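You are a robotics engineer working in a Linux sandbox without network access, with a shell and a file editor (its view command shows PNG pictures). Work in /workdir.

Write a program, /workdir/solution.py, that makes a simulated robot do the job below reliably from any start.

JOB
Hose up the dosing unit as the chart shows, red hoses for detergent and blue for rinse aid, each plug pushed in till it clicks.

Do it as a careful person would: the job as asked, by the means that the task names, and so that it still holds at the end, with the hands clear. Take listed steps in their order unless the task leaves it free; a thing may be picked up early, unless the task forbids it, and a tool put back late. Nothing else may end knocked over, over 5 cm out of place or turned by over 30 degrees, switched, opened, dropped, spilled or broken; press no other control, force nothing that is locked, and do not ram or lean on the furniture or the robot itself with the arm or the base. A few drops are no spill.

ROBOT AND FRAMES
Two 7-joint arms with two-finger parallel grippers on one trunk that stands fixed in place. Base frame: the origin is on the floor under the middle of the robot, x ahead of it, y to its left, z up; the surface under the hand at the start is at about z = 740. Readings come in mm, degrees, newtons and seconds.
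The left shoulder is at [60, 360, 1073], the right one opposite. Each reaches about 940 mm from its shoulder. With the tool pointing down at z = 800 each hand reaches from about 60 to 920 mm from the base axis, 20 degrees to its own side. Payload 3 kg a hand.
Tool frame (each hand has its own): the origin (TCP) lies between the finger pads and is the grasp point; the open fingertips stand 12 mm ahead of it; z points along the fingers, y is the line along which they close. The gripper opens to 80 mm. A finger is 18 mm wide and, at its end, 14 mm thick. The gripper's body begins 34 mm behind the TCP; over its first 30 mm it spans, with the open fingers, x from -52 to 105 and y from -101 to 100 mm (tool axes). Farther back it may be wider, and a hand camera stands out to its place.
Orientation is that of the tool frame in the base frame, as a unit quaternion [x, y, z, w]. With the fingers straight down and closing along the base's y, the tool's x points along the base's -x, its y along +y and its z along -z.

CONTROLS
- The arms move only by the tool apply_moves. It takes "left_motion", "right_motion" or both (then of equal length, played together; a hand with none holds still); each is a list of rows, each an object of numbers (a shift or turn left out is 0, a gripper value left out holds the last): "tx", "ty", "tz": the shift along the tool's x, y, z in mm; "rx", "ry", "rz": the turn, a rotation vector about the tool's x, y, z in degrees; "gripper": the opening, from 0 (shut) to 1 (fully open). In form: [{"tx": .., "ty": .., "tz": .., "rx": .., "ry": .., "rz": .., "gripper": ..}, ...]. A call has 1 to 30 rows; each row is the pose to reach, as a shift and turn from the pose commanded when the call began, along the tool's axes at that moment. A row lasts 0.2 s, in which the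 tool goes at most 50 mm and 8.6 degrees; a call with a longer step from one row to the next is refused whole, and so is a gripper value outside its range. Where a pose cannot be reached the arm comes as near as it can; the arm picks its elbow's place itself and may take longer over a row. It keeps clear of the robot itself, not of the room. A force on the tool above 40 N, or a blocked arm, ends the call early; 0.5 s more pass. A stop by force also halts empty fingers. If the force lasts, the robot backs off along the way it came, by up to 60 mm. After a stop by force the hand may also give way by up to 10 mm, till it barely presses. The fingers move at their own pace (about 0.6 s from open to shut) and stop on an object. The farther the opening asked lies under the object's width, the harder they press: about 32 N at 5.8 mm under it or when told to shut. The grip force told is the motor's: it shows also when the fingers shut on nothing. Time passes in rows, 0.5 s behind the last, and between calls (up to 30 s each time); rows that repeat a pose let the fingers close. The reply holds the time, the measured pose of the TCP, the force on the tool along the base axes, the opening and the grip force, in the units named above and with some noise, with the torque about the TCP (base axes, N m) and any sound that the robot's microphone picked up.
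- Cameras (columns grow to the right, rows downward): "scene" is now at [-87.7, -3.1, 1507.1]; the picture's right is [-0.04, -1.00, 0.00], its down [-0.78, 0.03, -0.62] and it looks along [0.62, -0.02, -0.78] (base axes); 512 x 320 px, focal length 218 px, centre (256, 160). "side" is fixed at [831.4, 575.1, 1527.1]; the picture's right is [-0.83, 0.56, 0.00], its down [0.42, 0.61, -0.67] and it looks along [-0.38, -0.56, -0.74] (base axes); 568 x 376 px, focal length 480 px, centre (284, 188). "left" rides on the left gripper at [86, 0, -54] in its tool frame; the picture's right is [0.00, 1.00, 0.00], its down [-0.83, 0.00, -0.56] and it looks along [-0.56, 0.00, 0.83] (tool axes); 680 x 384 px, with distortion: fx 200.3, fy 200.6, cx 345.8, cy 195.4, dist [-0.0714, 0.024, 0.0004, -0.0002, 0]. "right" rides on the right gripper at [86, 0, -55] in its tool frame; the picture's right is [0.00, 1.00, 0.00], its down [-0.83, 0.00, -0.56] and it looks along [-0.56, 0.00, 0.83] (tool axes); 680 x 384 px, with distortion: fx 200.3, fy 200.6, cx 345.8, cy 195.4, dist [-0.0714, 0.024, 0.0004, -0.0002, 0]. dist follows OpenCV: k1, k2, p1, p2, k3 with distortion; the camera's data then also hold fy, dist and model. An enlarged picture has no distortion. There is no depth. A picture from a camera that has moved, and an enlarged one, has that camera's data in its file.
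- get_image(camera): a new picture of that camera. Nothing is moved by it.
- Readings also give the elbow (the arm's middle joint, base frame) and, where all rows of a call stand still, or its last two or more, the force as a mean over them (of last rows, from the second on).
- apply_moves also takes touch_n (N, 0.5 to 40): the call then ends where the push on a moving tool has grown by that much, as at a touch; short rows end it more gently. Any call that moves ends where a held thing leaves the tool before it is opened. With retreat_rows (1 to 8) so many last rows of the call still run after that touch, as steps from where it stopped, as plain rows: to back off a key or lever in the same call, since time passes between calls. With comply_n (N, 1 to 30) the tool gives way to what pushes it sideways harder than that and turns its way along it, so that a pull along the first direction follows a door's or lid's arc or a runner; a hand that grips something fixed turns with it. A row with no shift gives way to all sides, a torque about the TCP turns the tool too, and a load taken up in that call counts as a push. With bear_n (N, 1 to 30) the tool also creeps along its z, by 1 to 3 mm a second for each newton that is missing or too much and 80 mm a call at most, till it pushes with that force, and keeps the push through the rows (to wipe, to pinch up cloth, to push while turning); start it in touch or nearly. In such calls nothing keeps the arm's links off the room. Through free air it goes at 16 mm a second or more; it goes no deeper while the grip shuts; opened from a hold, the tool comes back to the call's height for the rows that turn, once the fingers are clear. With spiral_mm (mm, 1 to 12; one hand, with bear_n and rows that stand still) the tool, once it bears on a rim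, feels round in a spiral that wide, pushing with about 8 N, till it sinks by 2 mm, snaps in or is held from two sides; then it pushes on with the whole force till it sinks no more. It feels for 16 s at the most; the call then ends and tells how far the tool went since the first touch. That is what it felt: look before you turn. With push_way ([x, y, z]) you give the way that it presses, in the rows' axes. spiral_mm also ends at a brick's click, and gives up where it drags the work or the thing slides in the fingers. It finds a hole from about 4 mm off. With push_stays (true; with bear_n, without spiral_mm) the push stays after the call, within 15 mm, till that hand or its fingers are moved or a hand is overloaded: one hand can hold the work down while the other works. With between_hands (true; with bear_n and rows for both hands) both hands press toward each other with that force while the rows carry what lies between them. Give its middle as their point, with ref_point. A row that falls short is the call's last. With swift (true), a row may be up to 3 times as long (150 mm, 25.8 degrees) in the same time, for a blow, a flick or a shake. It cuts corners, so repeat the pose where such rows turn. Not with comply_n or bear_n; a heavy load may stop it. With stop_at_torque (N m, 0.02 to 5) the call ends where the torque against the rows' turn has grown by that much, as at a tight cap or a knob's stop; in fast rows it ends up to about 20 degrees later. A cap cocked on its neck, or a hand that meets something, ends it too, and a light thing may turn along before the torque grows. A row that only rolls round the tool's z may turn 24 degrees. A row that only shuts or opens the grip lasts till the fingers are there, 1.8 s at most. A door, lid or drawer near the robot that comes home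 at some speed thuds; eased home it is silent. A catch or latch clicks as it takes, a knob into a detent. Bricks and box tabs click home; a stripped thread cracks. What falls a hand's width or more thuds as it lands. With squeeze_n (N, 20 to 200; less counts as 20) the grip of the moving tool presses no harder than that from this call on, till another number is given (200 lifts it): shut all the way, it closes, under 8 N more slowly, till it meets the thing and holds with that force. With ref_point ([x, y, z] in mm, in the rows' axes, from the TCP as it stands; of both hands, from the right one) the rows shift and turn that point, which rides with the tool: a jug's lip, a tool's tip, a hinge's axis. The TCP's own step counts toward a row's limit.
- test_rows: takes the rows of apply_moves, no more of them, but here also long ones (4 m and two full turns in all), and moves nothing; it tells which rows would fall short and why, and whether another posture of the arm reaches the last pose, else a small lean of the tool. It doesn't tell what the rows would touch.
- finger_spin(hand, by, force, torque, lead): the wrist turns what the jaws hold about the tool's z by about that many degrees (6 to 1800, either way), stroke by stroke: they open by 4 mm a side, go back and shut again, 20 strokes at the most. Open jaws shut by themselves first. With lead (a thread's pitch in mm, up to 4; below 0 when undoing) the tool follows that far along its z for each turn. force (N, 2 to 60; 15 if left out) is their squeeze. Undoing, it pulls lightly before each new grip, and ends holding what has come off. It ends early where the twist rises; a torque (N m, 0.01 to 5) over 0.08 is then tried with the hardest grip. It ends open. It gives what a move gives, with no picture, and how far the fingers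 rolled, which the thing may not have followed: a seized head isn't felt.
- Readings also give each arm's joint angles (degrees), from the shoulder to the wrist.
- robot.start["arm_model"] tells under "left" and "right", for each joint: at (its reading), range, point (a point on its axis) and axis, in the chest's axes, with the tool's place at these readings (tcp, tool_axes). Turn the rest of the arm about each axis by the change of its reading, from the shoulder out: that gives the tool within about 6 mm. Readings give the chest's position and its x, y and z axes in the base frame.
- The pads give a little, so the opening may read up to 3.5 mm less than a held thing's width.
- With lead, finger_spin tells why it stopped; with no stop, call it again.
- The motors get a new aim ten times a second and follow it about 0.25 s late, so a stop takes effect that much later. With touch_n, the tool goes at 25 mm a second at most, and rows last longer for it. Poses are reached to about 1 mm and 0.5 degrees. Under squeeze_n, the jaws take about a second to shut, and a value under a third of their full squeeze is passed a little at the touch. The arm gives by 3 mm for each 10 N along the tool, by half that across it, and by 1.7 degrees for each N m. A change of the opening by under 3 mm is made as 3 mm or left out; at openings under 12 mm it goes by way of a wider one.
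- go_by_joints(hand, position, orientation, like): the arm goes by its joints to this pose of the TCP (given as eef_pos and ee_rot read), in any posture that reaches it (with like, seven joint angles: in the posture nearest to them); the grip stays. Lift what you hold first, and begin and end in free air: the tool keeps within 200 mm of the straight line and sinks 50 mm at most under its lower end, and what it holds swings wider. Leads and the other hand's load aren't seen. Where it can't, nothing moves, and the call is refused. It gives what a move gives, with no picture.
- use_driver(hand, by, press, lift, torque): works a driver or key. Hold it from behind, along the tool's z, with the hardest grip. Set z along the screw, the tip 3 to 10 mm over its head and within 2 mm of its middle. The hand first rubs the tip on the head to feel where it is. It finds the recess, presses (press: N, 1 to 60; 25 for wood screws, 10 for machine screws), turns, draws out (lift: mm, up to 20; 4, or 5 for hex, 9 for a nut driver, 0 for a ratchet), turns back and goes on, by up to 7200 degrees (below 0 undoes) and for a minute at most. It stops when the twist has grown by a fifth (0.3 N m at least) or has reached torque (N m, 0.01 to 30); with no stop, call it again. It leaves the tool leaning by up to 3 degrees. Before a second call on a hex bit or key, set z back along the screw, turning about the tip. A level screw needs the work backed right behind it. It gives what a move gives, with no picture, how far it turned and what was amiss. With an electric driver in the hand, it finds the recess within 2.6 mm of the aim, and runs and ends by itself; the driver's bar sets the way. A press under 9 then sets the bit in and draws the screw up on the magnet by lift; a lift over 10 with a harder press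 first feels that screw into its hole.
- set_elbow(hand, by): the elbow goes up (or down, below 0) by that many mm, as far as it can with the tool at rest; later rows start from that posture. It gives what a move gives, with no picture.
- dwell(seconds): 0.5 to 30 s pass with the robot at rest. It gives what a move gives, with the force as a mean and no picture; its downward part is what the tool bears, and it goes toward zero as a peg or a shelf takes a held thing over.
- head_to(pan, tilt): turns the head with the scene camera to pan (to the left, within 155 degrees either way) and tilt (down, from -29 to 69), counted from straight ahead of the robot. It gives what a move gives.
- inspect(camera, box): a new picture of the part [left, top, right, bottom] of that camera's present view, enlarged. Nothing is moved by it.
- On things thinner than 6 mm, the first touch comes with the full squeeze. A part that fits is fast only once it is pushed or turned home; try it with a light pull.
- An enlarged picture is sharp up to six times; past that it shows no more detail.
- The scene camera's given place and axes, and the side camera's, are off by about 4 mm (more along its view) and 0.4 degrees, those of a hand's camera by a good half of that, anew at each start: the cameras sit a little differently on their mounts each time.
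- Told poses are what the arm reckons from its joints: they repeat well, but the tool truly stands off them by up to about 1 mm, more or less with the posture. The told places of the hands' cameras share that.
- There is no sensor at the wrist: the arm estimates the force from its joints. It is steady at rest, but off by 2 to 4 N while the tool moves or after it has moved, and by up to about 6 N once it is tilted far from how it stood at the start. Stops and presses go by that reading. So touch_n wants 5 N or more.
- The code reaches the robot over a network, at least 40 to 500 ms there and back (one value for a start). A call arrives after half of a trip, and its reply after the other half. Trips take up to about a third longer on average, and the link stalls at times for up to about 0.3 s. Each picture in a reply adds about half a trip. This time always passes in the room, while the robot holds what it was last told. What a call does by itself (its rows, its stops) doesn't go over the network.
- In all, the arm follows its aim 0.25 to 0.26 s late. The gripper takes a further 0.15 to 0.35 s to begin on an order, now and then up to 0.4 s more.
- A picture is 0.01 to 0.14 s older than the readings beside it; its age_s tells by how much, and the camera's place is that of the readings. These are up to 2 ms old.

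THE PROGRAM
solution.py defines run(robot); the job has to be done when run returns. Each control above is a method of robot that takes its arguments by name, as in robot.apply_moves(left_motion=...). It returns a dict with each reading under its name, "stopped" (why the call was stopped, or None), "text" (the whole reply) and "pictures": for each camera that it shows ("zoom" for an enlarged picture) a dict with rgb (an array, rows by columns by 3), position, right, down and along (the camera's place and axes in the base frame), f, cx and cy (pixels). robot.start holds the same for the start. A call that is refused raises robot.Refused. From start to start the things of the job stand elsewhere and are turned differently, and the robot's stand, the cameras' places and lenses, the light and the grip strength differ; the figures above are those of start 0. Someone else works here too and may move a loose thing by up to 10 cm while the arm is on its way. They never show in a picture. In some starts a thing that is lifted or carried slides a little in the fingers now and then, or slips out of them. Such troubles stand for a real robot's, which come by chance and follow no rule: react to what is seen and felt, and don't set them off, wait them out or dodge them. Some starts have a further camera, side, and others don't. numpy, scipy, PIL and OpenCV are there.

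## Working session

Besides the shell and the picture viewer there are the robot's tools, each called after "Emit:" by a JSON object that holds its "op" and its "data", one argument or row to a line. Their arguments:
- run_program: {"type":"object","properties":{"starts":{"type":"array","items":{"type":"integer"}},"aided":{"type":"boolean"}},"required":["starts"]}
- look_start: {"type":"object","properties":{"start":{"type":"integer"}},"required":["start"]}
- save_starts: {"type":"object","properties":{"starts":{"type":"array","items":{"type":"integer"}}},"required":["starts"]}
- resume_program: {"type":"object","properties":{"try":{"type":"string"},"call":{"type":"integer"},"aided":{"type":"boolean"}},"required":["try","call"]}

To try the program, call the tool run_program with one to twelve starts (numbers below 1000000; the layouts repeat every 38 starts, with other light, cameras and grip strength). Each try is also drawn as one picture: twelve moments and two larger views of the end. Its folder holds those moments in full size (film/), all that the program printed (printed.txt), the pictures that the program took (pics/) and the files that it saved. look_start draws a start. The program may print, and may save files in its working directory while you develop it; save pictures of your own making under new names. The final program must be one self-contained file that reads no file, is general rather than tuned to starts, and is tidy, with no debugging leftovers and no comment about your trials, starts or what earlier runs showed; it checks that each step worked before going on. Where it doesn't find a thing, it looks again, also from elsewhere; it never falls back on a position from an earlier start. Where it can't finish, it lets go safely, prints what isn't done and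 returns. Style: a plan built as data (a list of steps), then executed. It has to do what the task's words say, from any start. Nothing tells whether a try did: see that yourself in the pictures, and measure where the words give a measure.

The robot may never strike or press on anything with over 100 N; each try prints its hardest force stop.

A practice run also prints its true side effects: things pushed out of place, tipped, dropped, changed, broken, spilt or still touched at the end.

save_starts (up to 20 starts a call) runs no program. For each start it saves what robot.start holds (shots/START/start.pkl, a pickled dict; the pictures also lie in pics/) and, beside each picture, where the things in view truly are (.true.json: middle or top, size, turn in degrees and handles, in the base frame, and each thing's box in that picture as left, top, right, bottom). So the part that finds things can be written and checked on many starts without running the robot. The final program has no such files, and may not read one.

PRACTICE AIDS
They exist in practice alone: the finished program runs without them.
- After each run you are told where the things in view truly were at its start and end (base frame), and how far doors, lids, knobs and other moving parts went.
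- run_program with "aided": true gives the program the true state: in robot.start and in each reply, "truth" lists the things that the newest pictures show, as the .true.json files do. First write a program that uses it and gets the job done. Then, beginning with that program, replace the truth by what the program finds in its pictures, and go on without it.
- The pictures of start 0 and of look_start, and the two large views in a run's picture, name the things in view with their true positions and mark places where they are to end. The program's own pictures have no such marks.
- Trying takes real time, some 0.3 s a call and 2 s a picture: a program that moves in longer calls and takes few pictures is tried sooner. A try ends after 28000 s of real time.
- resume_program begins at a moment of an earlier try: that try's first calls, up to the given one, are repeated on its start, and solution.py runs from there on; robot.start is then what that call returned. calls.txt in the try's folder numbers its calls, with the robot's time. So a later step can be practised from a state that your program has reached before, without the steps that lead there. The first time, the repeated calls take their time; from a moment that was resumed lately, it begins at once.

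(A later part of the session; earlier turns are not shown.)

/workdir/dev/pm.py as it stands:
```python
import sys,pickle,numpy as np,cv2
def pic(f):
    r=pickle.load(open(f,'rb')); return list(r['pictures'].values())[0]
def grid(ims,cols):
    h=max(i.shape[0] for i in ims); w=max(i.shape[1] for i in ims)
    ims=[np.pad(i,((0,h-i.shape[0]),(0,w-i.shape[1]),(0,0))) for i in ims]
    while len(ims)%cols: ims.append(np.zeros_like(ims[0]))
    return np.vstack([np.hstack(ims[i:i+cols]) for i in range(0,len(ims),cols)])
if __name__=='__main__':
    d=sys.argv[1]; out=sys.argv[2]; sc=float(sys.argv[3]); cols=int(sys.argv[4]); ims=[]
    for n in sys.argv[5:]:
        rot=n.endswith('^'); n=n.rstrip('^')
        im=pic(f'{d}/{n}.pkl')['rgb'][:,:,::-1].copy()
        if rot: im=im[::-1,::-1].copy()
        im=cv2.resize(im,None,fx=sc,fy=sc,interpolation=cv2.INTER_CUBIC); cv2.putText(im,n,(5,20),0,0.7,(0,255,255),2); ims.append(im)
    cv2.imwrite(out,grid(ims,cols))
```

```bash
cd /workdir && cat src/30_unit.py src/45_grasp.py src/47_table.py
```

```text
# The dosing unit's parts. Each has the height of its sockets, their places along its row (to the left), and
# its solid boxes as (x from, x to, y from, y to, top) about the middle of that row.
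PARTS = {
    "pump": dict(z=825, sockets={"detergent IN": 90, "detergent OUT": 34, "rinse IN": -34, "rinse OUT": -90},
                 boxes=[(-48, 45, -122, 122, 825), (-57, -40, 33, 93, 815), (-57, -40, -93, -33, 815)]),
    "cans": dict(z=862.5, sockets={"rinse CAN": 40, "detergent CAN": -40},
                 boxes=[(-34, 33, -78, 78, 845), (-24, 12, -58, 58, 863), (-41, 43, -87, 87, 760)]),
    "block": dict(z=785, sockets={"BOILER": 48, "TANK": -48},
                  boxes=[(-40, 27, -74, 74, 785), (-10, 10, -10, 10, 811), (-6, 6, -6, 6, 823)]),
}
# What stands around the unit, about the pump's middle: the parts tray, the strip with the chart, the side wall.
WALL = -580
SURROUNDINGS = [(-275, 100, 422, 700, 825), (85, 200, -350, 450, 1070), (-500, 200, WALL - 100, WALL, 1500)]


def ring_mean(image, inner, outer, step):
    reach = int(outer / step) + 2
    radius = np.hypot(*np.mgrid[-reach:reach + 1, -reach:reach + 1]) * step
    kernel = np.clip(np.minimum(radius - inner, outer - radius) / step + 0.5, 0, 1).astype(np.float32)
    return cv2.filter2D(image, -1, kernel / kernel.sum(), borderType=cv2.BORDER_REPLICATE)


def socket_response(rgb, part, name, step):
    """How much each point of a top view looks like the middle of that empty socket; 1 at best."""
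    light = rgb.max(-1)
    if part == "block":
        ring = ring_mean(light, 7.5, 13, step)
        return (2 * ring - ring_mean(light, -1, 7.5, step) - ring_mean(light, 13, 17, step)) / (ring + 20)
    colour = tint(rgb, "red" if name.startswith("detergent") else "blue")
    if part == "cans":
        ring = ring_mean(light, 5, 9, step)
        return 1.5 * ring_mean(colour, 5, 9, step) * (ring - ring_mean(light, -1, 5, step)) / (ring + 20)
    return ring_mean(colour, 7.5, 12.5, step) - ring_mean(colour, -1, 7.5, step) / 2 - ring_mean(colour, 12.5, 17, step) / 2


class Unit:
    """Where the parts of the dosing unit stand (the middle of each socket row, its turn), and which sockets are plugged."""

    def __init__(self, poses):
        self.poses, self.plugged = poses, set()

    def socket(self, name):
        part = next(p for p in PARTS if name in PARTS[p]["sockets"])
        middle, angle = self.poses[part]
        return middle + PARTS[part]["sockets"][name] * heading(angle + 90)

    def at(self, x, y, z):
        """The point at height z that lies x behind and y to the left of the pump's middle."""
        middle, angle = self.poses["pump"]
        return vec(middle[0], middle[1], z) + x * heading(angle) + y * heading(angle + 90)

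    def solids(self):
        """The corners of every box that the hands must keep off, the four upper ones first."""
        for part, (middle, angle) in self.poses.items():
            plugs = [(-12, 12, y - 12, y + 12, middle[2] + 90) for name, y in PARTS[part]["sockets"].items() if name in self.plugged]
            for x0, x1, y0, y1, top in PARTS[part]["boxes"] + plugs + (SURROUNDINGS if part == "pump" else []):
                yield np.array([vec(middle[0], middle[1], z) + x * heading(angle) + y * heading(angle + 90)
                                for z in (top, TABLE) for x, y in ((x0, y0), (x0, y1), (x1, y1), (x1, y0))])


def find_unit(views):
    """A first place for each part, from the pattern of its sockets; None if a part is not seen."""
    step, poses = 1.5, {}
    low, high, angles = vec(350, -600), vec(850, 600), np.arange(-12, 12.1, 1.5)
    for part, shape in PARTS.items():
        grid = level_grid(low, high, shape["z"], step)
        seen = [view.sample(grid) for view in views]
        maps = {name: np.max([socket_response(rgb, part, name, step) * inside for rgb, inside in seen], 0)
                for name in shape["sockets"]}
        best = (0.3, None, None)
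        for angle in angles:
            score = np.mean([ndimage.shift(ndimage.maximum_filter(maps[name], 3), -along * heading(angle + 90)[:2] / step, order=0)
                             for name, along in shape["sockets"].items()], 0)
            if score.max() > best[0]:
                best = (score.max(), grid.reshape(-1, 3)[score.argmax()], angle)
        if best[1] is None:
            return None
        poses[part] = best[1:]
        if part == "pump":
            low, high, angles = best[1] - vec(70, 500, 0), best[1] + vec(70, 500, 0), [best[2]]
    return Unit(poses)


def spot_socket(view, part, name, near):
    """The pixel at which a view shows an empty socket close to the given point, or None."""
    step = 0.4
    grid = level_grid(near - 28, near + 28, near[2], step)
    rgb, inside = view.sample(grid)
    if not inside[25:-25, 25:-25].all():
        return None
    response = socket_response(rgb, part, name, step)[42:-42, 42:-42]
    if response.max() < 0.5:
        return None
    peak = np.maximum(response - 0.93 * response.max(), 0)
    return view.pixel((grid[42:-42, 42:-42] * peak[..., None]).sum((0, 1)) / peak.sum())


def calibrate(views, unit_guess):
    """Fits the parts' places and both cameras' mounting errors to all sightings of the sockets."""
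    sightings = [(view, part, name, pixel) for view in views for part in PARTS for name in PARTS[part]["sockets"]
                 if (pixel := spot_socket(view, part, name, unit_guess.socket(name))) is not None]
    if any(sum(s[1] == part for s in sightings) < 2 for part in PARTS):
        return None

    def unpack(x):
        moves = x[12:].reshape(-1, 4)
        poses = {part: (unit_guess.poses[part][0] + move[:3], unit_guess.poses["pump"][1] + move[3])
                 for part, move in zip(PARTS, moves)}
        return Unit(poses), dict(zip(HANDS, x[:12].reshape(2, 6))), moves

    def misfit(x):
        fitted, mounts, moves = unpack(x)
        for view in views:
            view.correct(mounts[view.hand])
        errors = [(view.ground(pixel, fitted.socket(name)[2]) - fitted.socket(name))[:2] / 0.4
                  for view, _, name, pixel in sightings]
        priors = [mount / vec(2, 2, 2, 0.25, 0.25, 0.25) for mount in mounts.values()]
        return np.concatenate(errors + priors + [moves[:, 2] / 0.7, moves[:, 3] - moves[0, 3]])

    fit = least_squares(misfit, np.zeros(12 + 4 * len(PARTS)), loss="soft_l1", f_scale=2)
    return unpack(fit.x)[:2]


# The mounting grasp: the fingers lean along the plug, so that the hand stays in front of the unit when the nose
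# points down. The TCP lies behind the plug's middle and above its axis.
SLANT, BEHIND, ABOVE = 43, 10, 8
PLUG_WIDTH, HOSE_WIDTH = 17, 6


@functools.cache
def box_points(low, high, spacing):
    points = np.stack(np.meshgrid(*[np.linspace(a, b, math.ceil((b - a) / spacing) + 1) for a, b in zip(low, high)]), -1).reshape(-1, 3)
    return points[((points == low) | (points == high)).any(1)]


@functools.cache
def hand_points(opening):
    """Points on the fingers, knuckles, palm, camera and wrist, in tool axes."""
    half = opening / 2
    return np.vstack([box_points((-9, -half - 14, -10), (9, half + 14, 12), 2), box_points((-11, -half - 35, -37), (11, half + 35, -22), 6)]
                     + [box_points(*box, 9) for box in (((-20, -95, -46), (20, 95, -37)), ((-25, -101, -104), (25, 101, -46)),
                                                        ((-52, -14, -82), (-28, 14, -41)), ((72, -14, -82), (108, 14, -45)),
                                                        ((-55, -55, -210), (55, 55, -104)))])


class Touchdown:
    """A pose of a hand on the table, at a hose or plug of some colour and width that lies at `target`."""

    def fits(self, scene, relief):
        """Whether the hand can come down without touching anything else."""
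        points = hand_points(self.opening) @ self.rot.T + self.place
        return (points[:, 2] > scene.read(relief, points, order=0)).all()


class Grasp(Touchdown):
    """A way to take a plug or a hose; `tip` points to the hose's end, and its plug lies `beyond` the target."""

    leeway = 2

    def __init__(self, colour, target, tip, width, slant=0, roll=0, facing=1, behind=0, rise=0, beyond=0):
        self.colour, self.width, self.beyond, self.style = colour, width, beyond, (slant, roll, facing, behind, rise, beyond)
        self.target, self.tip, self.opening = target, tip, width + 12
        self.rot = turn(tip, roll) @ grip_frame(facing * tip, Z, facing * slant)
        lowest = 12 * self.rot[2, 2] - 9 * abs(self.rot[2, 0]) - (self.opening / 2 + 14) * abs(self.rot[2, 1])
        height = TABLE + rise + (1.5 if width == PLUG_WIDTH else 0.7) - lowest
        self.place = target - behind * tip + (height - target[2]) * (turn(tip, roll) @ Z) / math.cos(math.radians(roll))

    def moved(self, target, tip):
        return Grasp(self.colour, vec(target[0], target[1], self.target[2]), tip, self.width, *self.style)


class Rake(Touchdown):
    """A way to set the shut fingers down behind a hose that lies too close to the unit to be taken."""

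    width, opening, leeway = HOSE_WIDTH, 0, 6

    def __init__(self, colour, target, tip, lean):
        self.colour, self.target, self.tip, self.lean = colour, target, tip, lean
        self.rot = turn(Y, -lean) @ DOWN
        self.place = vec(target[0] + 4, target[1], TABLE + 1) - self.rot @ vec(9, 0, 12)

    def moved(self, target, tip):
        return Rake(self.colour, target, tip, self.lean)


def mounting_grasp(plug):
    return Grasp(plug.colour, plug.centre, plug.tip, PLUG_WIDTH, SLANT, behind=BEHIND)


def carrying_grasps(plug, line):
    """The ways to take a hose at or near one of its plugs, as (cost, grasp), the surest first."""
    ways = []
    for slant, roll, facing, rise in itertools.product((0, 20, -20, 40), (0, 12, -12), (1, -1), (0, 6)):
        grasp = Grasp(plug.colour, plug.centre, plug.tip, PLUG_WIDTH, slant, roll, facing, rise=rise)
        if grasp.place[2] < PLUG_Z + 15:
            ways.append((abs(slant) / 400 + abs(roll) / 80 + (facing < 0) / 10 + rise / 30, grasp))
    for i, slant, facing in itertools.product(range(6, min(len(line) - 2, 33)), (0, 20, -20), (1, -1)):
        grasp = Grasp(plug.colour, line[i], unit(line[i - 2] - line[i + 2]), HOSE_WIDTH, slant, 0, facing, beyond=STRIDE * i)
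        ways.append((0.5 + max(0, i - 8) + i / 50 + abs(slant) / 400 + (facing < 0) / 10, grasp))
    return sorted(ways, key=lambda way: way[0])
SPAN = HOSE_LENGTH + 45
# Where each hand may lay its end of a hose that it lets down from hanging, to the left of the pump.
LANE_ENDS = {"left": (340, 360, 320), "right": (-290, -260, -320, -350)}

Crossing = collections.namedtuple("Crossing", "top under point")
Move = collections.namedtuple("Move", "cost hose hand grasp end pivot")


def crowding(plug, hoses):
    """How much these hoses are in the way of the fingers at a plug, from 0 to 1."""
    offset = np.vstack([hose.whole for hose in hoses] + [plug.centre + 99 * X]) - plug.centre
    distance = np.hypot(np.maximum(abs(offset @ plug.tip + BEHIND) - 17, 0), offset @ plug.across).min()
    return np.clip((42 - distance) / 12, 0, 1) + max(0, 70 - distance) / 400


def is_straight(hose):
    """Whether a hose lies stretched across the table, so that there is room for a hand at each end."""
    if len(hose.plugs) < 2:
        return False
    left, right = sorted(hose.plugs, key=lambda plug: -plug.centre[1])
    return left.centre[1] - right.centre[1] > 480 and min(left.tip[1], -right.tip[1]) > 0.75


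class Table:
    """The loose hoses and how they cross, and the moves that would bring one of them closer to being mounted."""

    def __init__(self, scene, hoses, crossings, arms, wanted, tried):
        self.scene, self.hoses, self.crossings, self.arms = scene, hoses, crossings, arms
        self.wanted, self.tried = wanted, tried
        self.at, self.roomy = scene.dosing.at, {}

    def tries(self, point):
        """How often a hand has gone for this place since the last hose was taken up for mounting."""
        return sum(np.linalg.norm(point - earlier) < 20 for earlier in self.tried)

    def stretch(self, hand, grasp):
        """How far the wrist stays from the shoulder at a grasp and just above it; the arm cannot fold much."""
        return np.linalg.norm(self.arms[hand].wrist(grasp.place + 25 * Z, grasp.rot))

    def has_room(self, plug):
        """Whether the unit and the arm allow the mounting grasp on a plug."""
        if plug not in self.roomy:
            grasp = mounting_grasp(plug)
            self.roomy[plug] = (self.stretch("left" if plug.tip[1] > 0 else "right", grasp) > 280 and self.tries(plug.centre) < 2
                                and grasp.fits(self.scene, self.scene.fixed))
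        return self.roomy[plug]

    def is_ready(self, hose):
        return (is_straight(hose) and all(crossing.under is not hose for crossing in self.crossings)
                and all(self.has_room(plug) and mounting_grasp(plug).fits(self.scene, self.scene.relief(plug)) for plug in hose.plugs))

    def disorder(self, hoses, crossings):
        """What stands between these hoses and their mounting; the best hose of a wanted colour counts most."""
        faults = []
        for hose in hoses:
            others = [other for other in hoses if other is not hose]
            faults.append(2 * sum(crossing.under is hose for crossing in crossings) + 3 * (2 - len(hose.plugs)) + (not is_straight(hose))
                          + sum(crowding(plug, others) + (not self.has_room(plug)) for plug in hose.plugs))
        return min([fault for fault, hose in zip(faults, hoses) if hose.colour in self.wanted], default=0) + 0.3 * sum(faults)

    def outcome(self, hose, plug, line, spot, pivot, far=None):
        """The disorder once a hose runs straight from `spot` to line[pivot], or with no pivot to `far`."""
        anchor = far if pivot is None else line[pivot]
        way = unit((spot - anchor) * (1, 1, 0))
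        angle = math.degrees(math.atan2(way[1], way[0]))
        plugs = [Plug(hose.colour, spot[0], spot[1], angle)]
        plugs += [Plug(hose.colour, far[0], far[1], angle + 180)] if pivot is None else [p for p in hose.plugs if p is not plug]
        laid = Hose(plugs, anchor[None] if pivot is None else line[pivot:])
        crossings = []
        for top, under, point in self.crossings:
            if top is not hose or (pivot is not None and np.linalg.norm(line - point, axis=1).argmin() > pivot):
                crossings.append(Crossing(top, laid if under is hose else under, point))
        others, length, nearness = [other for other in self.hoses if other is not hose], (spot - anchor) @ way + NOSE_END, 0
        for other in others:
            along, across = (other.whole - anchor) @ way, (other.whole - anchor) @ np.cross(Z, way)
            for i in np.flatnonzero(across[1:] * across[:-1] < 0):
                if 0 < along[i] + (along[i + 1] - along[i]) * across[i] / (across[i] - across[i + 1]) < length:
                    crossings.append(Crossing(laid, other, other.whole[i]))
            nearness += ((along > 0) & (along < length) & (abs(across) < 18)).sum() / 100
        return self.disorder(others + [laid], crossings) + nearness

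    def shifts(self, hose, plug, line):
        """Places to which an end can be swung, as (disorder, spot, pivot); it lifts as far as nothing lies on it."""
        free = min([len(line) - 6] + [np.linalg.norm(line - point, axis=1).argmin() for _, under, point in self.crossings if under is hose]) - 3
        for pivot in {min(free, most) for most in (60, 40, 25) if free >= 10}:
            length = STRIDE * pivot
            for x in range(-275, -124, 15):
                ahead = self.at(x, 0, 0)[0] - line[pivot, 0]
                if abs(ahead) < 0.65 * length:
                    spot = line[pivot] + vec(ahead, math.copysign(math.sqrt(length ** 2 - ahead ** 2), line[0, 1] - line[pivot, 1]), 0)
                    if np.linalg.norm(spot - line[0]) > 20 and -430 < (spot - self.at(0, 0, 0))[1] < 400:
                        yield self.outcome(hose, plug, line, spot, pivot) + max(0, -240 - x) / 150, spot, line[pivot]

    def lanes(self, hand, hose):
        """Lanes along which a hand can let a hanging hose down, as (disorder, spot, far end)."""
        for y, near, far in itertools.product(LANE_ENDS[hand], range(-250, -169, 20), (-200, -185, -215, -230)):
            spot, tail = self.at(near, y, HOSE_Z), self.at(far, y - SIDE[hand] * SPAN, HOSE_Z)
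            bias = abs(near + 195) / 400 + abs(far + 200) / 150 + abs(y - LANE_ENDS[hand][0]) / 1000
            yield self.outcome(hose, None, None, spot, None, tail) + bias, spot, tail

    def placing(self, hand, grasp, spot, anchor, relief):
        """The grasp as it is once its end of the hose lies at `spot`; None where the hand cannot put it so."""
        way = unit((spot - anchor) * (1, 1, 0))
        end = grasp.moved(spot - grasp.beyond * way, way)
        return end if end.fits(self.scene, np.where(relief < TABLE + 7, TABLE, relief)) and self.stretch(hand, end) > 310 else None

    def moves(self):
        """For each end that can be taken its best swing and its best lane, and the ways to rake each hose."""
        now = self.disorder(self.hoses, self.crossings)
        for hose in self.hoses:
            relief, covered = self.scene.relief(hose), any(crossing.under is hose for crossing in self.crossings)
            for plug, line in hose.ends():
                hand = "left" if 1.5 * line[0, 1] - 0.5 * line[len(line) // 2, 1] > self.at(0, 0, 0)[1] else "right"
                grasps = list(itertools.islice((way for way in carrying_grasps(plug, line)
                                                if self.stretch(hand, way[1]) > 305 and way[1].fits(self.scene, relief)), 6))
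                for hanging in (False, True)[:bool(grasps) * (1 if covered else 2)]:
                    places = sorted(self.lanes(hand, hose) if hanging else self.shifts(hose, plug, line), key=lambda place: place[0])[:25]
                    choices = [(value + cost + 0.5 * hanging, grasp, spot, anchor) for value, spot, anchor in places for cost, grasp in grasps
                               if np.linalg.norm(anchor - grasp.target) > 60]
                    for cost, grasp, spot, anchor in sorted(choices, key=lambda choice: choice[0]):
                        if end := self.placing(hand, grasp, spot, anchor, relief):
                            yield Move(cost, hose, hand, grasp, end, None if hanging else anchor)
                            break
            for i, lean in itertools.product(range(5, len(hose.line) - 5, 2), (15, 25)):
                rake = Rake(hose.colour, hose.line[i], unit(hose.line[i - 2] - hose.line[i + 2]), lean)
                if abs(rake.tip[1]) > 0.8 and rake.target[0] > self.at(-130, 0, 0)[0] and rake.fits(self.scene, relief):
                    hand = "right" if rake.target[1] > self.at(0, 0, 0)[1] else "left"
                    yield Move(now + 0.3 + abs(min(i, len(hose.line) - i) - 7) / 50 + lean / 250 + (rake.target[1] > self.at(0, 0, 0)[1]) / 5, hose, hand, rake, None, None)
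```

```bash
cd /workdir && cat src/40_hose.py; cat mk.sh dev/hook.py dev/x1.py dev/h2.py dev/hs.py
```

```text
COLOURS = ("red", "blue")
HOSE_LENGTH = 480
PLUG_Z, HOSE_Z = TABLE + 8.5, TABLE + 3
COLLAR_END, NOSE_END = 24, 26
STRIDE = 8


class Plug:
    """A plug that lies on the table: the middle of its body, and the way its nose points."""

    def __init__(self, colour, x, y, angle):
        self.colour, self.centre, self.angle = colour, vec(x, y, PLUG_Z), angle
        self.tip, self.across = heading(angle), heading(angle + 90)

    def outline(self, points, eye):
        """Signed distance of points from the body's outline as it is seen from `eye`."""
        ray = (self.centre - eye) / (self.centre[2] - eye[2])
        offset = points - self.centre
        offset = (offset - offset[..., 2:] * ray)[..., :2]
        edges = np.array([21 * self.tip[:2], 12 * self.across[:2], 12 * ray[:2] + 1e-6])
        normals = edges[:, ::-1] * (1, -1) / np.linalg.norm(edges, axis=1, keepdims=True)
        return (np.abs(offset @ normals.T) - np.abs(normals @ edges.T).sum(1) / 2).max(-1) - 2.5


class Hose:
    """A traced hose: its plugs that were found, and its line from the first of them, in even strides."""

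    def __init__(self, plugs, path):
        self.colour, self.plugs = plugs[0].colour, plugs
        points = np.vstack([plugs[0].centre, path] + [plug.centre for plug in plugs[1:]])
        self.line = resample(points * (1, 1, 0) + (0, 0, HOSE_Z), STRIDE)
        noses = [(plug.centre + NOSE_END * plug.tip) * (1, 1, 0) + (0, 0, HOSE_Z) for plug in plugs]
        self.whole = np.vstack([noses[0], self.line] + noses[1:])

    def ends(self):
        return zip(self.plugs, (self.line, self.line[::-1]))


class Scene:
    """A top view of the table made from hand-camera pictures, with the plugs that lie on it."""

    def __init__(self, views, dosing, low, high, step):
        self.views, self.dosing, self.step = views, dosing, step
        self.grid = level_grid(low, high, TABLE + 4, step)
        self.rgb = np.zeros(self.grid.shape, np.float32)
        nearest = np.full(self.grid.shape[:2], np.inf)
        for view in views:
            rgb, inside = view.sample(self.grid)
            distance = np.where(inside & ~self.hidden_from(view), np.linalg.norm(self.grid - view.place, axis=2), np.inf)
            self.rgb[distance < nearest] = rgb[distance < nearest]
            nearest = np.minimum(nearest, distance)
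        self.unseen = np.isinf(nearest)
        self.fixed = np.full(self.unseen.shape, TABLE, np.float32)
        for corners in sorted(dosing.solids(), key=lambda corners: corners[0, 2]):
            self.fill(self.fixed, corners, corners[0, 2] + 4)
        self.fixed = ndimage.maximum_filter(self.fixed, 2 * round(4 / step) + 1)
        self.tints = {colour: tint(self.rgb, colour) for colour in COLOURS}
        self.plugs = [plug for colour in COLOURS for plug in self.find_plugs(colour)]

    def cell(self, points):
        return (points[..., :2] - self.grid[0, 0, :2]) / self.step

    def read(self, image, points, order=1):
        return ndimage.map_coordinates(image, np.moveaxis(self.cell(points), -1, 0), order=order, mode="nearest")

    def fill(self, image, points, value):
        outline = cv2.convexHull(np.round(self.cell(points)[:, ::-1]).astype(np.int32))
        return cv2.fillConvexPoly(image, outline, value)

    def hidden_from(self, view):
        mask = np.zeros(self.grid.shape[:2], np.uint8)
        for corners in self.dosing.solids():
            rays = corners - view.place
            depth = np.maximum(-rays[:, 2:], 20)
            self.fill(mask, view.place + rays * (view.place[2] - TABLE - 4) / depth, 1)
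        return ndimage.binary_dilation(mask, iterations=round(1.5 / self.step))

    def nearest_view(self, point):
        return min(self.views, key=lambda view: np.linalg.norm(view.place - point))

    def find_plugs(self, colour):
        mask = ndimage.binary_closing(self.tints[colour] > 0.5)
        depth = ndimage.gaussian_filter(ndimage.distance_transform_edt(mask) * self.step, 2 / self.step)
        peaks = (depth == ndimage.maximum_filter(depth, round(12 / self.step))) & (depth > 5)
        plugs = []
        for score, plug in sorted((self.fit_plug(colour, p) for p in self.grid[peaks][:40]), key=lambda f: -f[0]):
            if score > 0.62 and all(np.linalg.norm(plug.centre - other.centre) > 14 for other in plugs):
                plugs.append(plug)
        return plugs

    def fit_plug(self, colour, near):
        """The plug that best explains the coloured patch at a point, and how well, from 0 to 1."""
        view = self.nearest_view(near)
        grid = level_grid(near - 44, near + 44, PLUG_Z, max(0.7, self.step * 0.7))
        rgb = view.sample(grid)[0]
        shade, light = tint(rgb, colour), rgb.min(-1)

        def patch(plug, image, along, across):
            points = plug.centre + np.reshape(along, (-1, 1, 1)) * plug.tip + np.reshape(across, (-1, 1)) * plug.across
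            return ndimage.map_coordinates(image, np.moveaxis((points - grid[0, 0])[..., :2], -1, 0) / (grid[1, 0, 0] - grid[0, 0, 0]), order=1)

        def likeness(plug):
            body = patch(plug, shade, [-10, -5, 0, 5, 10], [-6, 0, 6]).mean()
            collar = 1 - patch(plug, shade, [-21, -19], [-2, 2]).mean()
            white = np.clip(patch(plug, light, [-21, -19], [-2, 2]).mean() / (patch(plug, light, [-5, 5], [-5, 5]).mean() + 15) - 1, 0, 1)
            hose = patch(plug, shade, [-29, -33, -37], [-3, 0, 3]).max(1).mean()
            nose = 1 - patch(plug, shade, [19, 22, 25], [0]).mean()
            return body * (0.35 * collar + 0.2 * white + 0.3 * hose + 0.15 * nose)

        def misfit(x):
            return np.clip(0.5 - Plug(colour, *x).outline(grid[window], view.place) / 3, 0, 1) - shade[window]

        start = view.ground(view.pixel(near), PLUG_Z)
        window = np.linalg.norm(grid - start, axis=2) < 24
        angle = max(range(0, 360, 10), key=lambda a: likeness(Plug(colour, start[0], start[1], a)))
        fit = least_squares(misfit, [start[0], start[1], angle], x_scale=[1, 1, 5], max_nfev=15)
        plug = Plug(colour, *fit.x)
        return likeness(plug), plug

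    def trace(self, plug):
        """Follows the hose from a plug by beam search: the possible paths, and their scores, step by step."""
        own = ndimage.gaussian_filter(self.tints[plug.colour], 2 / self.step)
        other = np.maximum(sum(self.tints.values()) - self.tints[plug.colour], self.unseen)
        evidence = np.maximum(np.minimum(own, 0.9), 0.4 * other)
        paths = (plug.centre - COLLAR_END * plug.tip)[None, None] * (1, 1, 0) + (0, 0, HOSE_Z)
        angles, scores, stages = np.radians([plug.angle + 180]), np.zeros(1), []
        bends = np.radians(np.arange(-21, 22, 7))
        for _ in range(round((HOSE_LENGTH + 30) / STRIDE)):
            parent = np.repeat(np.arange(len(paths)), len(bends))
            angles = (angles[:, None] + bends).ravel()
            stride = STRIDE * np.column_stack([np.cos(angles), np.sin(angles), 0 * angles])
            ends = paths[parent, -1] + stride
            scores = (scores[:, None] - 2.0 * bends ** 2).ravel() + (self.read(evidence, ends) + self.read(evidence, ends - stride / 2)) / 2
            order = np.argsort(-scores)
            cells = np.column_stack([ends[:, :2] / 3, angles / 0.2]).round().astype(np.int64) @ (10 ** 8, 10 ** 4, 1)
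            keep = order[np.sort(np.unique(cells[order], return_index=True)[1])[:500]]
            paths = np.concatenate([paths[parent[keep]], ends[keep, None]], 1)
            angles, scores = angles[keep], scores[keep]
            stages.append((paths, scores))
        return stages

    def find_hoses(self):
        """Pairs up the plugs by tracing; a plug whose other end is not seen gives a hose with one plug."""
        traces = {plug: self.trace(plug) for plug in self.plugs}
        links = []
        for plug, stages in traces.items():
            for mate in self.plugs:
                if mate is not plug and mate.colour == plug.colour:
                    for paths, scores in stages[-8:]:
                        miss = np.linalg.norm((paths[:, -1] - mate.centre + COLLAR_END * mate.tip)[:, :2], axis=1)
                        along = (paths[:, -1] - paths[:, -2]) @ mate.tip / STRIDE
                        steps = paths.shape[1] - 1
                        merit = scores / steps - np.maximum(miss - 4, 0) / 40 - (1 - along) / 2 - abs(STRIDE * steps - HOSE_LENGTH) / 200
                        links.append((merit.max(), plug, mate, paths[merit.argmax()]))
        hoses, free = [], list(self.plugs)
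        for merit, plug, mate, path in sorted(links, key=lambda link: -link[0]):
            if merit > 0.45 and plug in free and mate in free:
                hoses.append(Hose([plug, mate], path))
                free = [p for p in free if p not in (plug, mate)]
        for plug in free:
            path = traces[plug][-5][0][0]
            seen = np.cumsum(self.read(self.tints[plug.colour], path) - 0.5)
            hoses.append(Hose([plug], path[:max(2, seen.argmax() + 1)]))
        return hoses

    def dimming(self, hose, point):
        """How much of its colour a hose loses about a point, as it does where it passes under another."""
        line = resample(hose.whole, 1)
        across = np.cross(Z, np.gradient(line, axis=0))
        strength = ndimage.gaussian_filter(excess(self.rgb, hose.colour), 0.5 / self.step)
        strength = np.max([self.read(strength, line + k * across) for k in (-1.5, 0, 1.5)], 0)
        distance = np.linalg.norm((line - point)[:, :2], axis=1)
        bare = np.any([abs(np.linalg.norm((line - plug.centre)[:, :2], axis=1) - 19) < 9 for plug in hose.plugs], 0)
        loss = np.where(bare, 0.35, 1 - strength / max(np.median(strength[~bare & (distance < 40)]), 1))
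        return loss[distance < 14].max()

    def relief(self, without):
        """The height of the hoses and plugs on the table, leaving out a plug or a whole hose."""
        lying = np.maximum(*self.tints.values()) > 0.5
        gone = without.plugs if isinstance(without, Hose) else [without]
        for plug in gone:
            lying[lying] = plug.outline(self.grid[lying], self.nearest_view(plug.centre).place) > 1.5 + self.step
        if isinstance(without, Hose):
            lying[lying] = cKDTree(resample(without.line, 2)[:, :2]).query(self.grid[lying][:, :2])[0] > 5.5
        heights = np.where(ndimage.binary_opening(lying), TABLE + 6, TABLE).astype(np.float32)
        for plug in self.plugs:
            if plug not in gone:
                for half_length, half_width, top in ((NOSE_END, 5, 14), (13, 9, 17)):
                    corners = [plug.centre + a * half_length * plug.tip + b * half_width * plug.across for a in (1, -1) for b in (1, -1)]
                    self.fill(heights, np.array(corners), TABLE + top)
        return np.maximum(heights, self.fixed)


def meetings(one, other):
    """The points at which two hoses cross or lie on each other."""
    line = resample(one.whole, 1)
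    distance = cKDTree(resample(other.whole, 1)[:, :2]).query(line[:, :2])[0]
    stretches, count = ndimage.label(distance < 2.5)
    return [line[index] for index, in ndimage.minimum_position(distance, stretches, range(1, count + 1))] if count else []


def resample(path, spacing):
    run = np.append(0, np.cumsum(np.linalg.norm(np.diff(path, axis=0), axis=1)))
    return np.column_stack([np.interp(np.arange(0, run[-1] + 1e-6, spacing), run, axis) for axis in path.T])


#!/bin/bash
cd /workdir; python - <<'P'
import glob
print(end='',file=open('solution.py','w'))
open('solution.py','w').write('\n\n\n'.join(open(f).read().strip('\n') for f in sorted(glob.glob('src/*.py')))+'\n')
P
if [ "$1" != final ]; then (echo; cat dev/show.py dev/hook.py "$@") >> solution.py; fi
python -m py_compile solution.py


# ---- dev instrumentation
import pickle, traceback
np.set_printoptions(precision=1,suppress=True,linewidth=200)
_log=open('log.txt','w'); _n=[0]; _calls=[0]
def LOG(*a): print(*a,file=_log,flush=True)
def _save(name,rgb,flip=False):
    _n[0]+=1; im=np.clip(rgb[:,:,::-1],0,255).astype(np.uint8)
    cv2.imwrite('d%02d_%s.jpg'%(_n[0],name.replace(' ','_')),im[::-1,::-1] if flip else im)
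_call=Rig.call
def _logged(s,control,**k):
    _calls[0]+=1
    try: r=_call(s,control,**k)
    except s.robot.Refused as e: LOG('  #%d REFUSED'%_calls[0],control,str(e)[:200]); raise
    if control in('inspect','get_image'): return r
    hs=[h for h in HANDS if h+'_motion' in k or k.get('hand')==h]
    LOG('  #%d %.0fs'%(_calls[0],r['time']),control[:5],*['%s %s q%s g%.1f F%s'%(h[0],s.pose(h)[0],s.joints(h).astype(int),s.gap(h),vec(*r[h+'_force']).astype(int)) for h in hs],[x for x in k if x in('touch_n','bear_n')] or '',(r['stopped'] or '')[:110],*[l for l in r['text'].split('\n') if 'heard' in l or 'since' in l or 'short' in l])
    return r
Rig.call=_logged
def _wrap(cls,name,before=None,after=None):
    f=getattr(cls,name)
    def g(s,*a,**k):
        LOG(name,*[x if isinstance(x,(str,int,float)) else (x.target,x.tip,x.width,x.style) if isinstance(x,Grasp) else x.target if isinstance(x,Rake) else x if isinstance(x,dict) else '' for x in a])
        if before: before(s,*a)
        r=f(s,*a,**k)
        if after: after(s,r,*a)
        return r
    setattr(cls,name,g)
def _side(s,name):
    if 'side' in s.rig.robot.start['pictures']:
        c=s.rig.robot.start['pictures']['side']; Q=(s.dosing.at(-90,0,850)-c['position']); u=c['cx']+c['f']*(Q@c['right'])/(Q@c['along']); v=c['cy']+c['f']*(Q@c['down'])/(Q@c['along'])
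        l=int(np.clip(u-200,0,568-400)); t=int(np.clip(v-135,0,376-265))
        _save(name,s.rig.call('inspect',camera='side',box=[l,t,l+400,t+265])['pictures']['zoom']['rgb'])
    else: _save(name,s.rig.call('inspect',camera='scene',box=[130,50,400,219])['pictures']['zoom']['rgb'])
def _surveyed(s,r,*a):
    T=s.table; sc=T.scene; H=T.hoses; _n[0]+=1; s._k=_n[0]; cv2.imwrite('d%02d_top.jpg'%_n[0],draw(sc,H,'',T.crossings))
    pickle.dump(([dict(v.__dict__,rgb=np.clip(v.rgb,0,255).astype(np.uint8)) for v in sc.views],s.dosing.poses,s.dosing.plugged),open('s%02d.pkl'%_n[0],'wb'))
    LOG('   hoses',[(h.colour,sum(c.under is h for c in T.crossings),[(p.centre-s.dosing.at(0,0,0))[:2].round().tolist()+[round(p.angle)] for p in h.plugs]) for h in H])
def _moved(s,m):
    T=s.table; cv2.imwrite('d%02d_top.jpg'%s._k,draw(T.scene,T.hoses,'R' if m.end is None else 'H' if m.pivot is None else 'S',T.crossings,m)); _ev.append('R' if m.end is None else 'H' if m.pivot is None else 'S')
_ev=[]
_wrap(Job,'survey',after=_surveyed)
_wrap(Job,'rearrange',before=_moved)
_wrap(Job,'locate_unit',after=lambda s,r:LOG({k:(v[0],round(v[1],2)) for k,v in s.dosing.poses.items()},s.rig.mounts))
_wrap(Job,'look_closely',after=lambda s,r,h,g:LOG('   corrected',r.target-g.target,r.tip))
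_wrap(Job,'connect',before=lambda s,st,h:_ev.append(str(PLAN.index(st))))
_wrap(Job,'recover',before=lambda s:_ev.append('!'))
_wrap(Job,'unplug',before=lambda s,*a:_ev.append('u'))
for _k in('take','hang','swing_over','plug_in','let_go','park','rake_out','advance'): _wrap(Job,_k)
_run=run
def run(robot):
    try: _run(robot)
    except Exception as e:
        LOG(traceback.format_exc()); print('EXC',repr(e)[:150])
    print(''.join(_ev))
_g=Rig.glide
def _gl(s,goals,*a,**k):
    r=_g(s,goals,*a,**k)
    j=_J[0]
    if j is not None and j.held and not k and not a:
        import inspect as _i
        who=_i.stack()[1].function
        if who in('plug_in','connect') and len(goals)==(1 if who=='plug_in' else 2) and (who=='plug_in' or s.pose('left')[0][2]<900):
            for h in goals:
                p=s.call('inspect',camera=h,box=[265,195,425,335])['pictures']['zoom']; _save(who+h,p['rgb']); pickle.dump((p,s.pose(h),s.mounts[h],j.held[h].colour),open('h%02d.pkl'%_n[0],'wb'))
    return r
Rig.glide=_gl
_J=[None]
_wrap(Job,'advance',before=lambda s,*a:_J.__setitem__(0,s))
_r=Job.recover
def _rec(s): _side(s,"trouble"); return _r(s)
Job.recover=_rec
exec(open('dev/hs.py').read())
M=grip_frame(X,Z,SLANT); out=[]
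def edges(v,place,rot,col):
    A=rot@M.T; c=place+A@vec(BEHIND,0,-ABOVE)
    s=np.arange(-40,36,0.1); y=np.arange(-1.5,1.6,.25)
    g=c+s[None,:,None]*A[:,0]+y[:,None,None]*A[:,1]+8.5*A[:,2]
    rgb=v.sample(g)[0].mean(0); sat=excess(rgb,col)/(rgb.max(1)+8); pale=rgb.min(1)
    on=ndimage.median_filter(sat,9)>0.25
    ch=np.flatnonzero(np.diff(on.astype(int))); i=np.searchsorted(ch,400)
    res=[]
    for k in ch[i-2:i+1]:
        w=pale[k-10:k+11]; lo,hi=w[:3].mean(),w[-3:].mean()
        res.append(s[k-10]-0.05+0.1*np.clip((hi-w)/(hi-lo),0,1).sum())
    return res,(v.place-c)@A
for tag,v,place,rot,col,first,p in samples('01[56]_*'):
    if not first: continue
    try: (s3,s2,s1),eye=edges(v,place,rot,col)
    except Exception as e: print(tag,'fail'); continue
    out.append((tag,p[1],s3,s2,s1,p[2][2],p[3],eye,p[0]))
pickle.dump(out,open('dev/edges.pkl','wb'))
im=np.full((700,1000,3),255,np.uint8)
for tag,ok,s3,s2,s1,dz,g,eye,name in out:
    cv2.circle(im,(int((s2-s3-5)*140),int(700-(s1-s2-24.5)*200)),4,(0,160,0) if ok else (0,0,255),-1)
for k in range(6,12): cv2.putText(im,str(k),(int((k-5)*140),690),0,.5,(0,0,0))
for k in (25,26,27): cv2.putText(im,str(k),(0,int(700-(k-24.5)*200)),0,.5,(0,0,0))
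cv2.imwrite('view/a.png',im)
a=np.array([o[2:5] for o in out if o[1]]); print('ok',len(a),a.mean(0),a.std(0),np.median(np.diff(a),0).round(2).tolist(),np.diff(a).std(0).round(2).tolist(),np.mean([o[7] for o in out],0),np.std([o[7] for o in out],0))
print([(o[0],round(o[3]-o[2],1),o[8]) for o in out if not o[1] and o[3]-o[2]<9.55])
print([(o[0],round(o[3]-o[2],1),o[8]) for o in out if o[1] and o[3]-o[2]>9.7])
# collect in-hand pictures with the outcome of the following push
exec(open('dev/lib.py').read())
import re,os
def samples(pat):
    for d in sorted(glob.glob('runs/'+pat)):
        log=open(d+'/log.txt').read().split('\n'); pushes=[]
        for l in log:
            if l.startswith('plug_in'): name=' '.join(l.split()[2:-1])
            if "'bear_n'" in l:
                m=re.search(r'touch: \[(.*?)\]',l); pushes.append((name,'snap' in l,eval('['+m.group(1)+']') if m else [0,0,0],float(re.search(r' g([\d.]+)',l).group(1))))
        fs=sorted(glob.glob(d+'/d*_plug_in*.jpg'),key=lambda f:int(re.search(r'/d(\d+)_',f).group(1)))
        if len(fs)!=len(pushes): 
            if abs(len(fs)-len(pushes))>1 : print('skip',d,len(fs),len(pushes)); continue
        last=None
        for f,p in zip(fs,pushes):
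            n=int(re.search(r'/d(\d+)_',f).group(1)); pic,(place,rot),mount,col=pickle.load(open(d+'/h%02d.pkl'%n,'rb'))
            first=last!=n-1 or lastname!=p[0]; last=n; lastname=p[0]
            yield d[5:].replace('_start','/')+' %d'%n,View(pic,'x',rot).correct(mount),place,rot,col,first,p
```

```bash
cd /workdir && cat dev/mj.py dev/bn.sh dev/ev.sh dev/lib.py; ls runs | tail -30; dev/bn.sh runs/016_start30 runs/016_start34 runs/016_start23 | cut -c1-200 | head -70
```

```text
import sys,glob,cv2; sys.path.insert(0,'/workdir/dev'); from pm import grid
d,w,cols=sys.argv[1],int(sys.argv[2]),int(sys.argv[3]); fs=sorted(f for p in sys.argv[4:] for f in glob.glob(f'/workdir/runs/{d}/{p}')); ims=[]
for f in fs:
    im=cv2.imread(f); im=cv2.resize(im,(w,im.shape[0]*w//im.shape[1]),interpolation=cv2.INTER_AREA); cv2.putText(im,f.split('/')[-2][4:]+' '+f.split('/')[-1][:-4] if '*' in d else f.split('/')[-1][:-4],(4,16),0,0.5,(0,255,255),1); ims.append(im)
cv2.imwrite('/workdir/view/a.png',grid(ims,cols)); print(len(ims))
#!/bin/bash
for d in "$@"; do echo "== $d"; grep -h -E "^plug_in|bear_n" /workdir/runs/$d/log.txt | sed -E "s/q\[[^]]*\] g/g/; s/stopped in row 3 \([a-z]* hand\)://; s/; the commanded pose is now th?//; s/the (left|right) tool went since the first touch//; s/it sank and bears again, or is held from two sides/sank/; s/\['bear_n'\]//; s/apply//; s/heard://; s/ +/ /g" | awk '/^plug_in/{n=$3" "$4; next}{print n,$0}' | cut -c1-150; done
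#!/bin/bash
# events of a run
for d in "$@"; do echo "== $d"; grep -E "^(take|hang|rake|connect|recover|plug_in|unplug|swing_over)|stopped in|REFUSED|short|heard: [^s]" /workdir/runs/$d/log.txt | grep -v -E "changed by as much|bears again.*snap" | sed -E 's/array//g; s/ +/ /g; s/\{.*\}//; s/out of reach, approached as far as the arm can//' | cut -c1-${W:-230}; done
import sys,pickle,glob,time; sys.path.insert(0,'/workdir/dev')
for f in sorted(glob.glob('/workdir/src/*.py')): exec(compile(open(f).read(),f,'exec'))
from pm import grid
np.set_printoptions(precision=1,suppress=True,linewidth=200)
def mk(d):
    v=View.__new__(View); v.__dict__.update(d); v.rgb=v.rgb.astype(np.float32); return v
def bgr(v): return np.clip(v[::-1,::-1,::-1],0,255).astype(np.uint8).copy()
013_start4
013_start5
014_start18
014_start19
014_start20
014_start21
014_start22
014_start23
014_start24
014_start25
014_start26
014_start27
015_start0
015_start1
015_start16
015_start2
015_start25
015_start27
016_start22
016_start23
016_start28
016_start29
016_start30
016_start31
016_start32
016_start33
016_start34
016_start35
016_start36
016_start37
== runs/016_start30
== runs/016_start34
== runs/016_start23grep: /workdir/runs/runs/016_start30/log.txt: No such file or directory
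grep: /workdir/runs/runs/016_start34/log.txt: No such file or directory
grep: /workdir/runs/runs/016_start23/log.txt: No such file or directory
```

```bash
cd /workdir && dev/bn.sh 016_start34 016_start23 016_start30 | head -60; python dev/mj.py '016_start34' 320 4 'd*plug_in*.jpg'
```

```text
== 016_start34
BOILER 25  #51 70s r [ 550.7 -190.3 811. ] g16.2 F[-2 3 0] sank : [-0.6, -0.2, -9.7] snap
rinse OUT  #66 96s l [539.5 -70.3 848.9] g16.2 F[0 0 3] sank : [-0.3, 0.1, -9.3] snap
detergent CAN  #108 166s l [542.8 250. 886.6] g16.2 F[ 3 -1 0] sank : [-0.5, 0.2, -9.7] snap
detergent IN  #123 207s r [537.4 113.9 856.3] g15.8 F[-9 -5 6] : [-4.0, 2.6, -4.9]
detergent IN  #127 227s r [545.4 106.5 856.6] g15.8 F[1 1 5] : [0.1, -4.7, -3.6]
detergent IN  #132 243s r [535.7 110.4 839.9] g0.0 F[-1 1 -2] the force on the tool passed its limit at 40 N (the readings are from after the : [0.3, 
detergent CAN  #495 793s l [540.6 250.2 892.7] g16.9 F[ 2 -1 0] sank : [-1.2, -0.6, -2.4]
detergent CAN  #499 804s l [542.8 250.2 892. ] g16.9 F[-1 -1 2] sank : [-3.2, 1.9, -5.9]
detergent CAN  #503 816s l [541.9 249.8 891.7] g16.9 F[ 2 -1 2] sank : [3.3, -2.5, -6.2]
detergent CAN  #615 991s l [542.7 249.4 891.5] g16.9 F[ 1 -1 2] sank : [0.0, -0.6, -2.9]
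detergent CAN  #619 1000s l [543.4 249.7 891.1] g16.9 F[ 1 -2 3] sank : [-3.3, 1.7, -6.6]
detergent CAN  #623 1011s l [542.2 249.8 890.9] g16.9 F[ 1 -2 2] sank : [3.4, -3.0, -6.7]
detergent CAN  #678 1100s l [543. 250.6 892.1] g16.9 F[ 2 -1 0] sank : [1.0, 0.0, -2.4]
detergent CAN  #682 1112s l [542.8 249.4 891.4] g16.9 F[-2 -2 3] sank : [-3.8, 1.8, -6.5]
detergent CAN  #686 1123s l [542.4 249.8 891.4] g16.9 F[1 0 3] sank : [3.6, -2.6, -6.5]
detergent CAN  #868 1410s l [542.6 250. 886.2] g16.2 F[0 0 1] sank : [-0.4, 0.5, -9.1] snap
detergent IN  #883 1443s r [537.8 111.9 856.2] g16.9 F[-1 1 -1] sank : [-2.7, 0.2, -4.8]
detergent IN  #887 1456s r [538.8 112.1 855.1] g16.9 F[-2 1 0] sank : [-5.3, 1.3, -6.5]
detergent IN  #891 1466s r [539.5 111.7 855.2] g16.9 F[ 0 2 -2] sank : [3.8, -1.5, -5.8]
detergent CAN  #963 1582s l [542.3 250.8 885.9] g16.2 F[ 2 -1 2] sank : [-0.4, 0.3, -9.3] snap
detergent IN  #978 1614s r [537.8 112.5 854.8] g16.9 F[-1 2 -2] sank : [-2.0, 0.4, -4.2]
detergent IN  #982 1626s r [538.3 111.9 853.1] g16.9 F[-2 2 0] sank : [-6.2, 0.2, -6.4]
detergent IN  #986 1636s r [539.7 111.9 852.9] g16.9 F[0 1 0] sank : [4.2, -2.3, -5.5]
detergent CAN  #1057 1751s l [542.7 250. 885.1] g16.2 F[ 0 -1 2] sank : [-0.1, 0.3, -9.9] snap
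detergent IN  #1072 1781s r [537.1 112.4 854.5] g16.9 F[ 0 1 -1] sank : [-3.6, 0.8, -5.2]
detergent IN  #1076 1794s r [536.8 112.3 854. ] g16.9 F[-1 0 0] sank : [-7.4, 0.8, -5.4]
detergent IN  #1080 1805s r [536.3 113.3 853.7] g16.9 F[-1 1 1] sank : [0.0, 0.3, -3.4]
detergent CAN  #1151 1921s l [543. 249.8 885. ] g16.2 F[ 1 -1 2] sank : [-0.8, 0.4, -9.8] snap
detergent IN  #1166 1956s r [535.6 111.9 855.5] g16.9 F[0 1 0] sank : [-5.3, 0.7, -5.1]
detergent IN  #1170 1970s r [537.6 112.2 854.8] g16.9 F[0 0 0] sank : [-6.3, 1.0, -6.0]
detergent IN  #1174 1982s r [536.2 113.2 854.2] g16.9 F[-3 1 0] sank : [-0.6, 0.4, -3.9]
detergent CAN  #1244 2095s l [543.1 249.8 885.8] g16.2 F[1 0 3] sank : [-0.4, 0.2, -9.7] snap
detergent IN  #1259 2128s r [537.2 112.7 855.7] g16.9 F[-1 1 -1] sank : [-2.3, 0.1, -4.9]
detergent IN  #1263 2148s r [537.1 112.7 852.9] g16.9 F[-3 0 0] sank : [-7.8, 1.2, -8.0]
detergent IN  #1267 2159s r [535.4 112.9 852.4] g16.9 F[-2 0 0] sank : [-0.8, -0.1, -3.0]
== 016_start23
detergent CAN  #127 182s l [543.2 250.2 886.4] g16.2 F[ 0 1 -1] sank : [-0.4, 0.4, -9.5] snap
detergent IN  #142 212s r [539.1 111.5 854.5] g16.2 F[0 0 3] sank : [-0.1, -0.3, -4.7]
detergent IN  #146 223s r [539.9 112. 852. ] g16.2 F[-1 0 3] sank : [-4.3, 1.3, -10.9]
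detergent IN  #150 237s r [539.9 111. 852.1] g16.2 F[-1 0 1] sank : [5.3, -2.5, -10.9]
detergent CAN  #220 349s l [542.2 250.1 886.5] g16.2 F[ 1 1 -1] sank : [-0.3, 0.5, -9.4] snap
detergent IN  #235 374s r [538.8 112.1 854.8] g16.2 F[ 0 -1 4] sank : [-0.7, -0.1, -7.0]
detergent IN  #239 385s r [539.5 111.8 854.4] g16.2 F[1 1 2] sank : [-5.0, 0.6, -9.0]
detergent IN  #243 398s r [540. 111.4 851. ] g16.2 F[0 1 1] sank : [4.8, -1.2, -12.5] snap
BOILER 25  #320 529s r [ 549.8 -190.8 814.5] g16.2 F[0 0 2] sank : [-0.1, -0.1, -4.2]
BOILER 25  #324 540s r [ 550.2 -191. 814.4] g16.2 F[0 0 5] sank : [-3.6, -2.4, -8.3]
BOILER 25  #328 550s r [ 550.5 -191.4 814. ] g16.2 F[-1 3 3] sank : [3.9, 0.3, -8.5]
BOILER 25  #384 642s r [ 550.3 -190.1 815.5] g16.2 F[0 2 3] sank : [0.2, -0.1, -3.9]
BOILER 25  #388 653s r [ 551.2 -190. 813.9] g16.2 F[2 1 3] sank : [-3.2, -2.4, -9.2]
BOILER 25  #392 662s r [ 551.1 -190.4 814.8] g16.2 F[ 0 -1 4] sank : [4.3, 1.3, -8.3]
BOILER 25  #447 753s r [ 550.1 -191.2 814.8] g16.2 F[0 0 5] sank : [0.6, -0.5, -4.0]
BOILER 25  #451 764s r [ 550.6 -190.6 813.7] g16.2 F[0 1 4] sank : [-3.8, -2.2, -9.3]
BOILER 25  #455 774s r [ 550.5 -191.1 814.6] g16.2 F[-1 2 4] sank : [5.0, 0.7, -8.3]
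BOILER 25  #511 864s r [ 550.9 -191.1 814.9] g16.2 F[-3 0 4] sank : [0.5, -0.3, -4.9]
BOILER 25  #515 875s r [ 551.1 -190.1 812.2] g16.2 F[-1 0 4] sank : [-3.0, -1.4, -10.9]
BOILER 25  #519 888s r [ 550.8 -191. 814.9] g16.2 F[0 0 3] sank : [5.0, 0.7, -8.4]
BOILER 25  #575 980s r [ 549.5 -191.1 815.5] g16.2 F[-2 2 4] sank : [0.3, -0.8, -3.6]
BOILER 25  #579 989s r [ 549.8 -190.2 814.8] g16.2 F[0 1 3] sank : [-3.6, -2.0, -8.2]
BOILER 25  #583 999s r [ 550. -190.6 814. ] g16.2 F[0 0 3] sank : [4.2, 1.1, -8.8]
35
```

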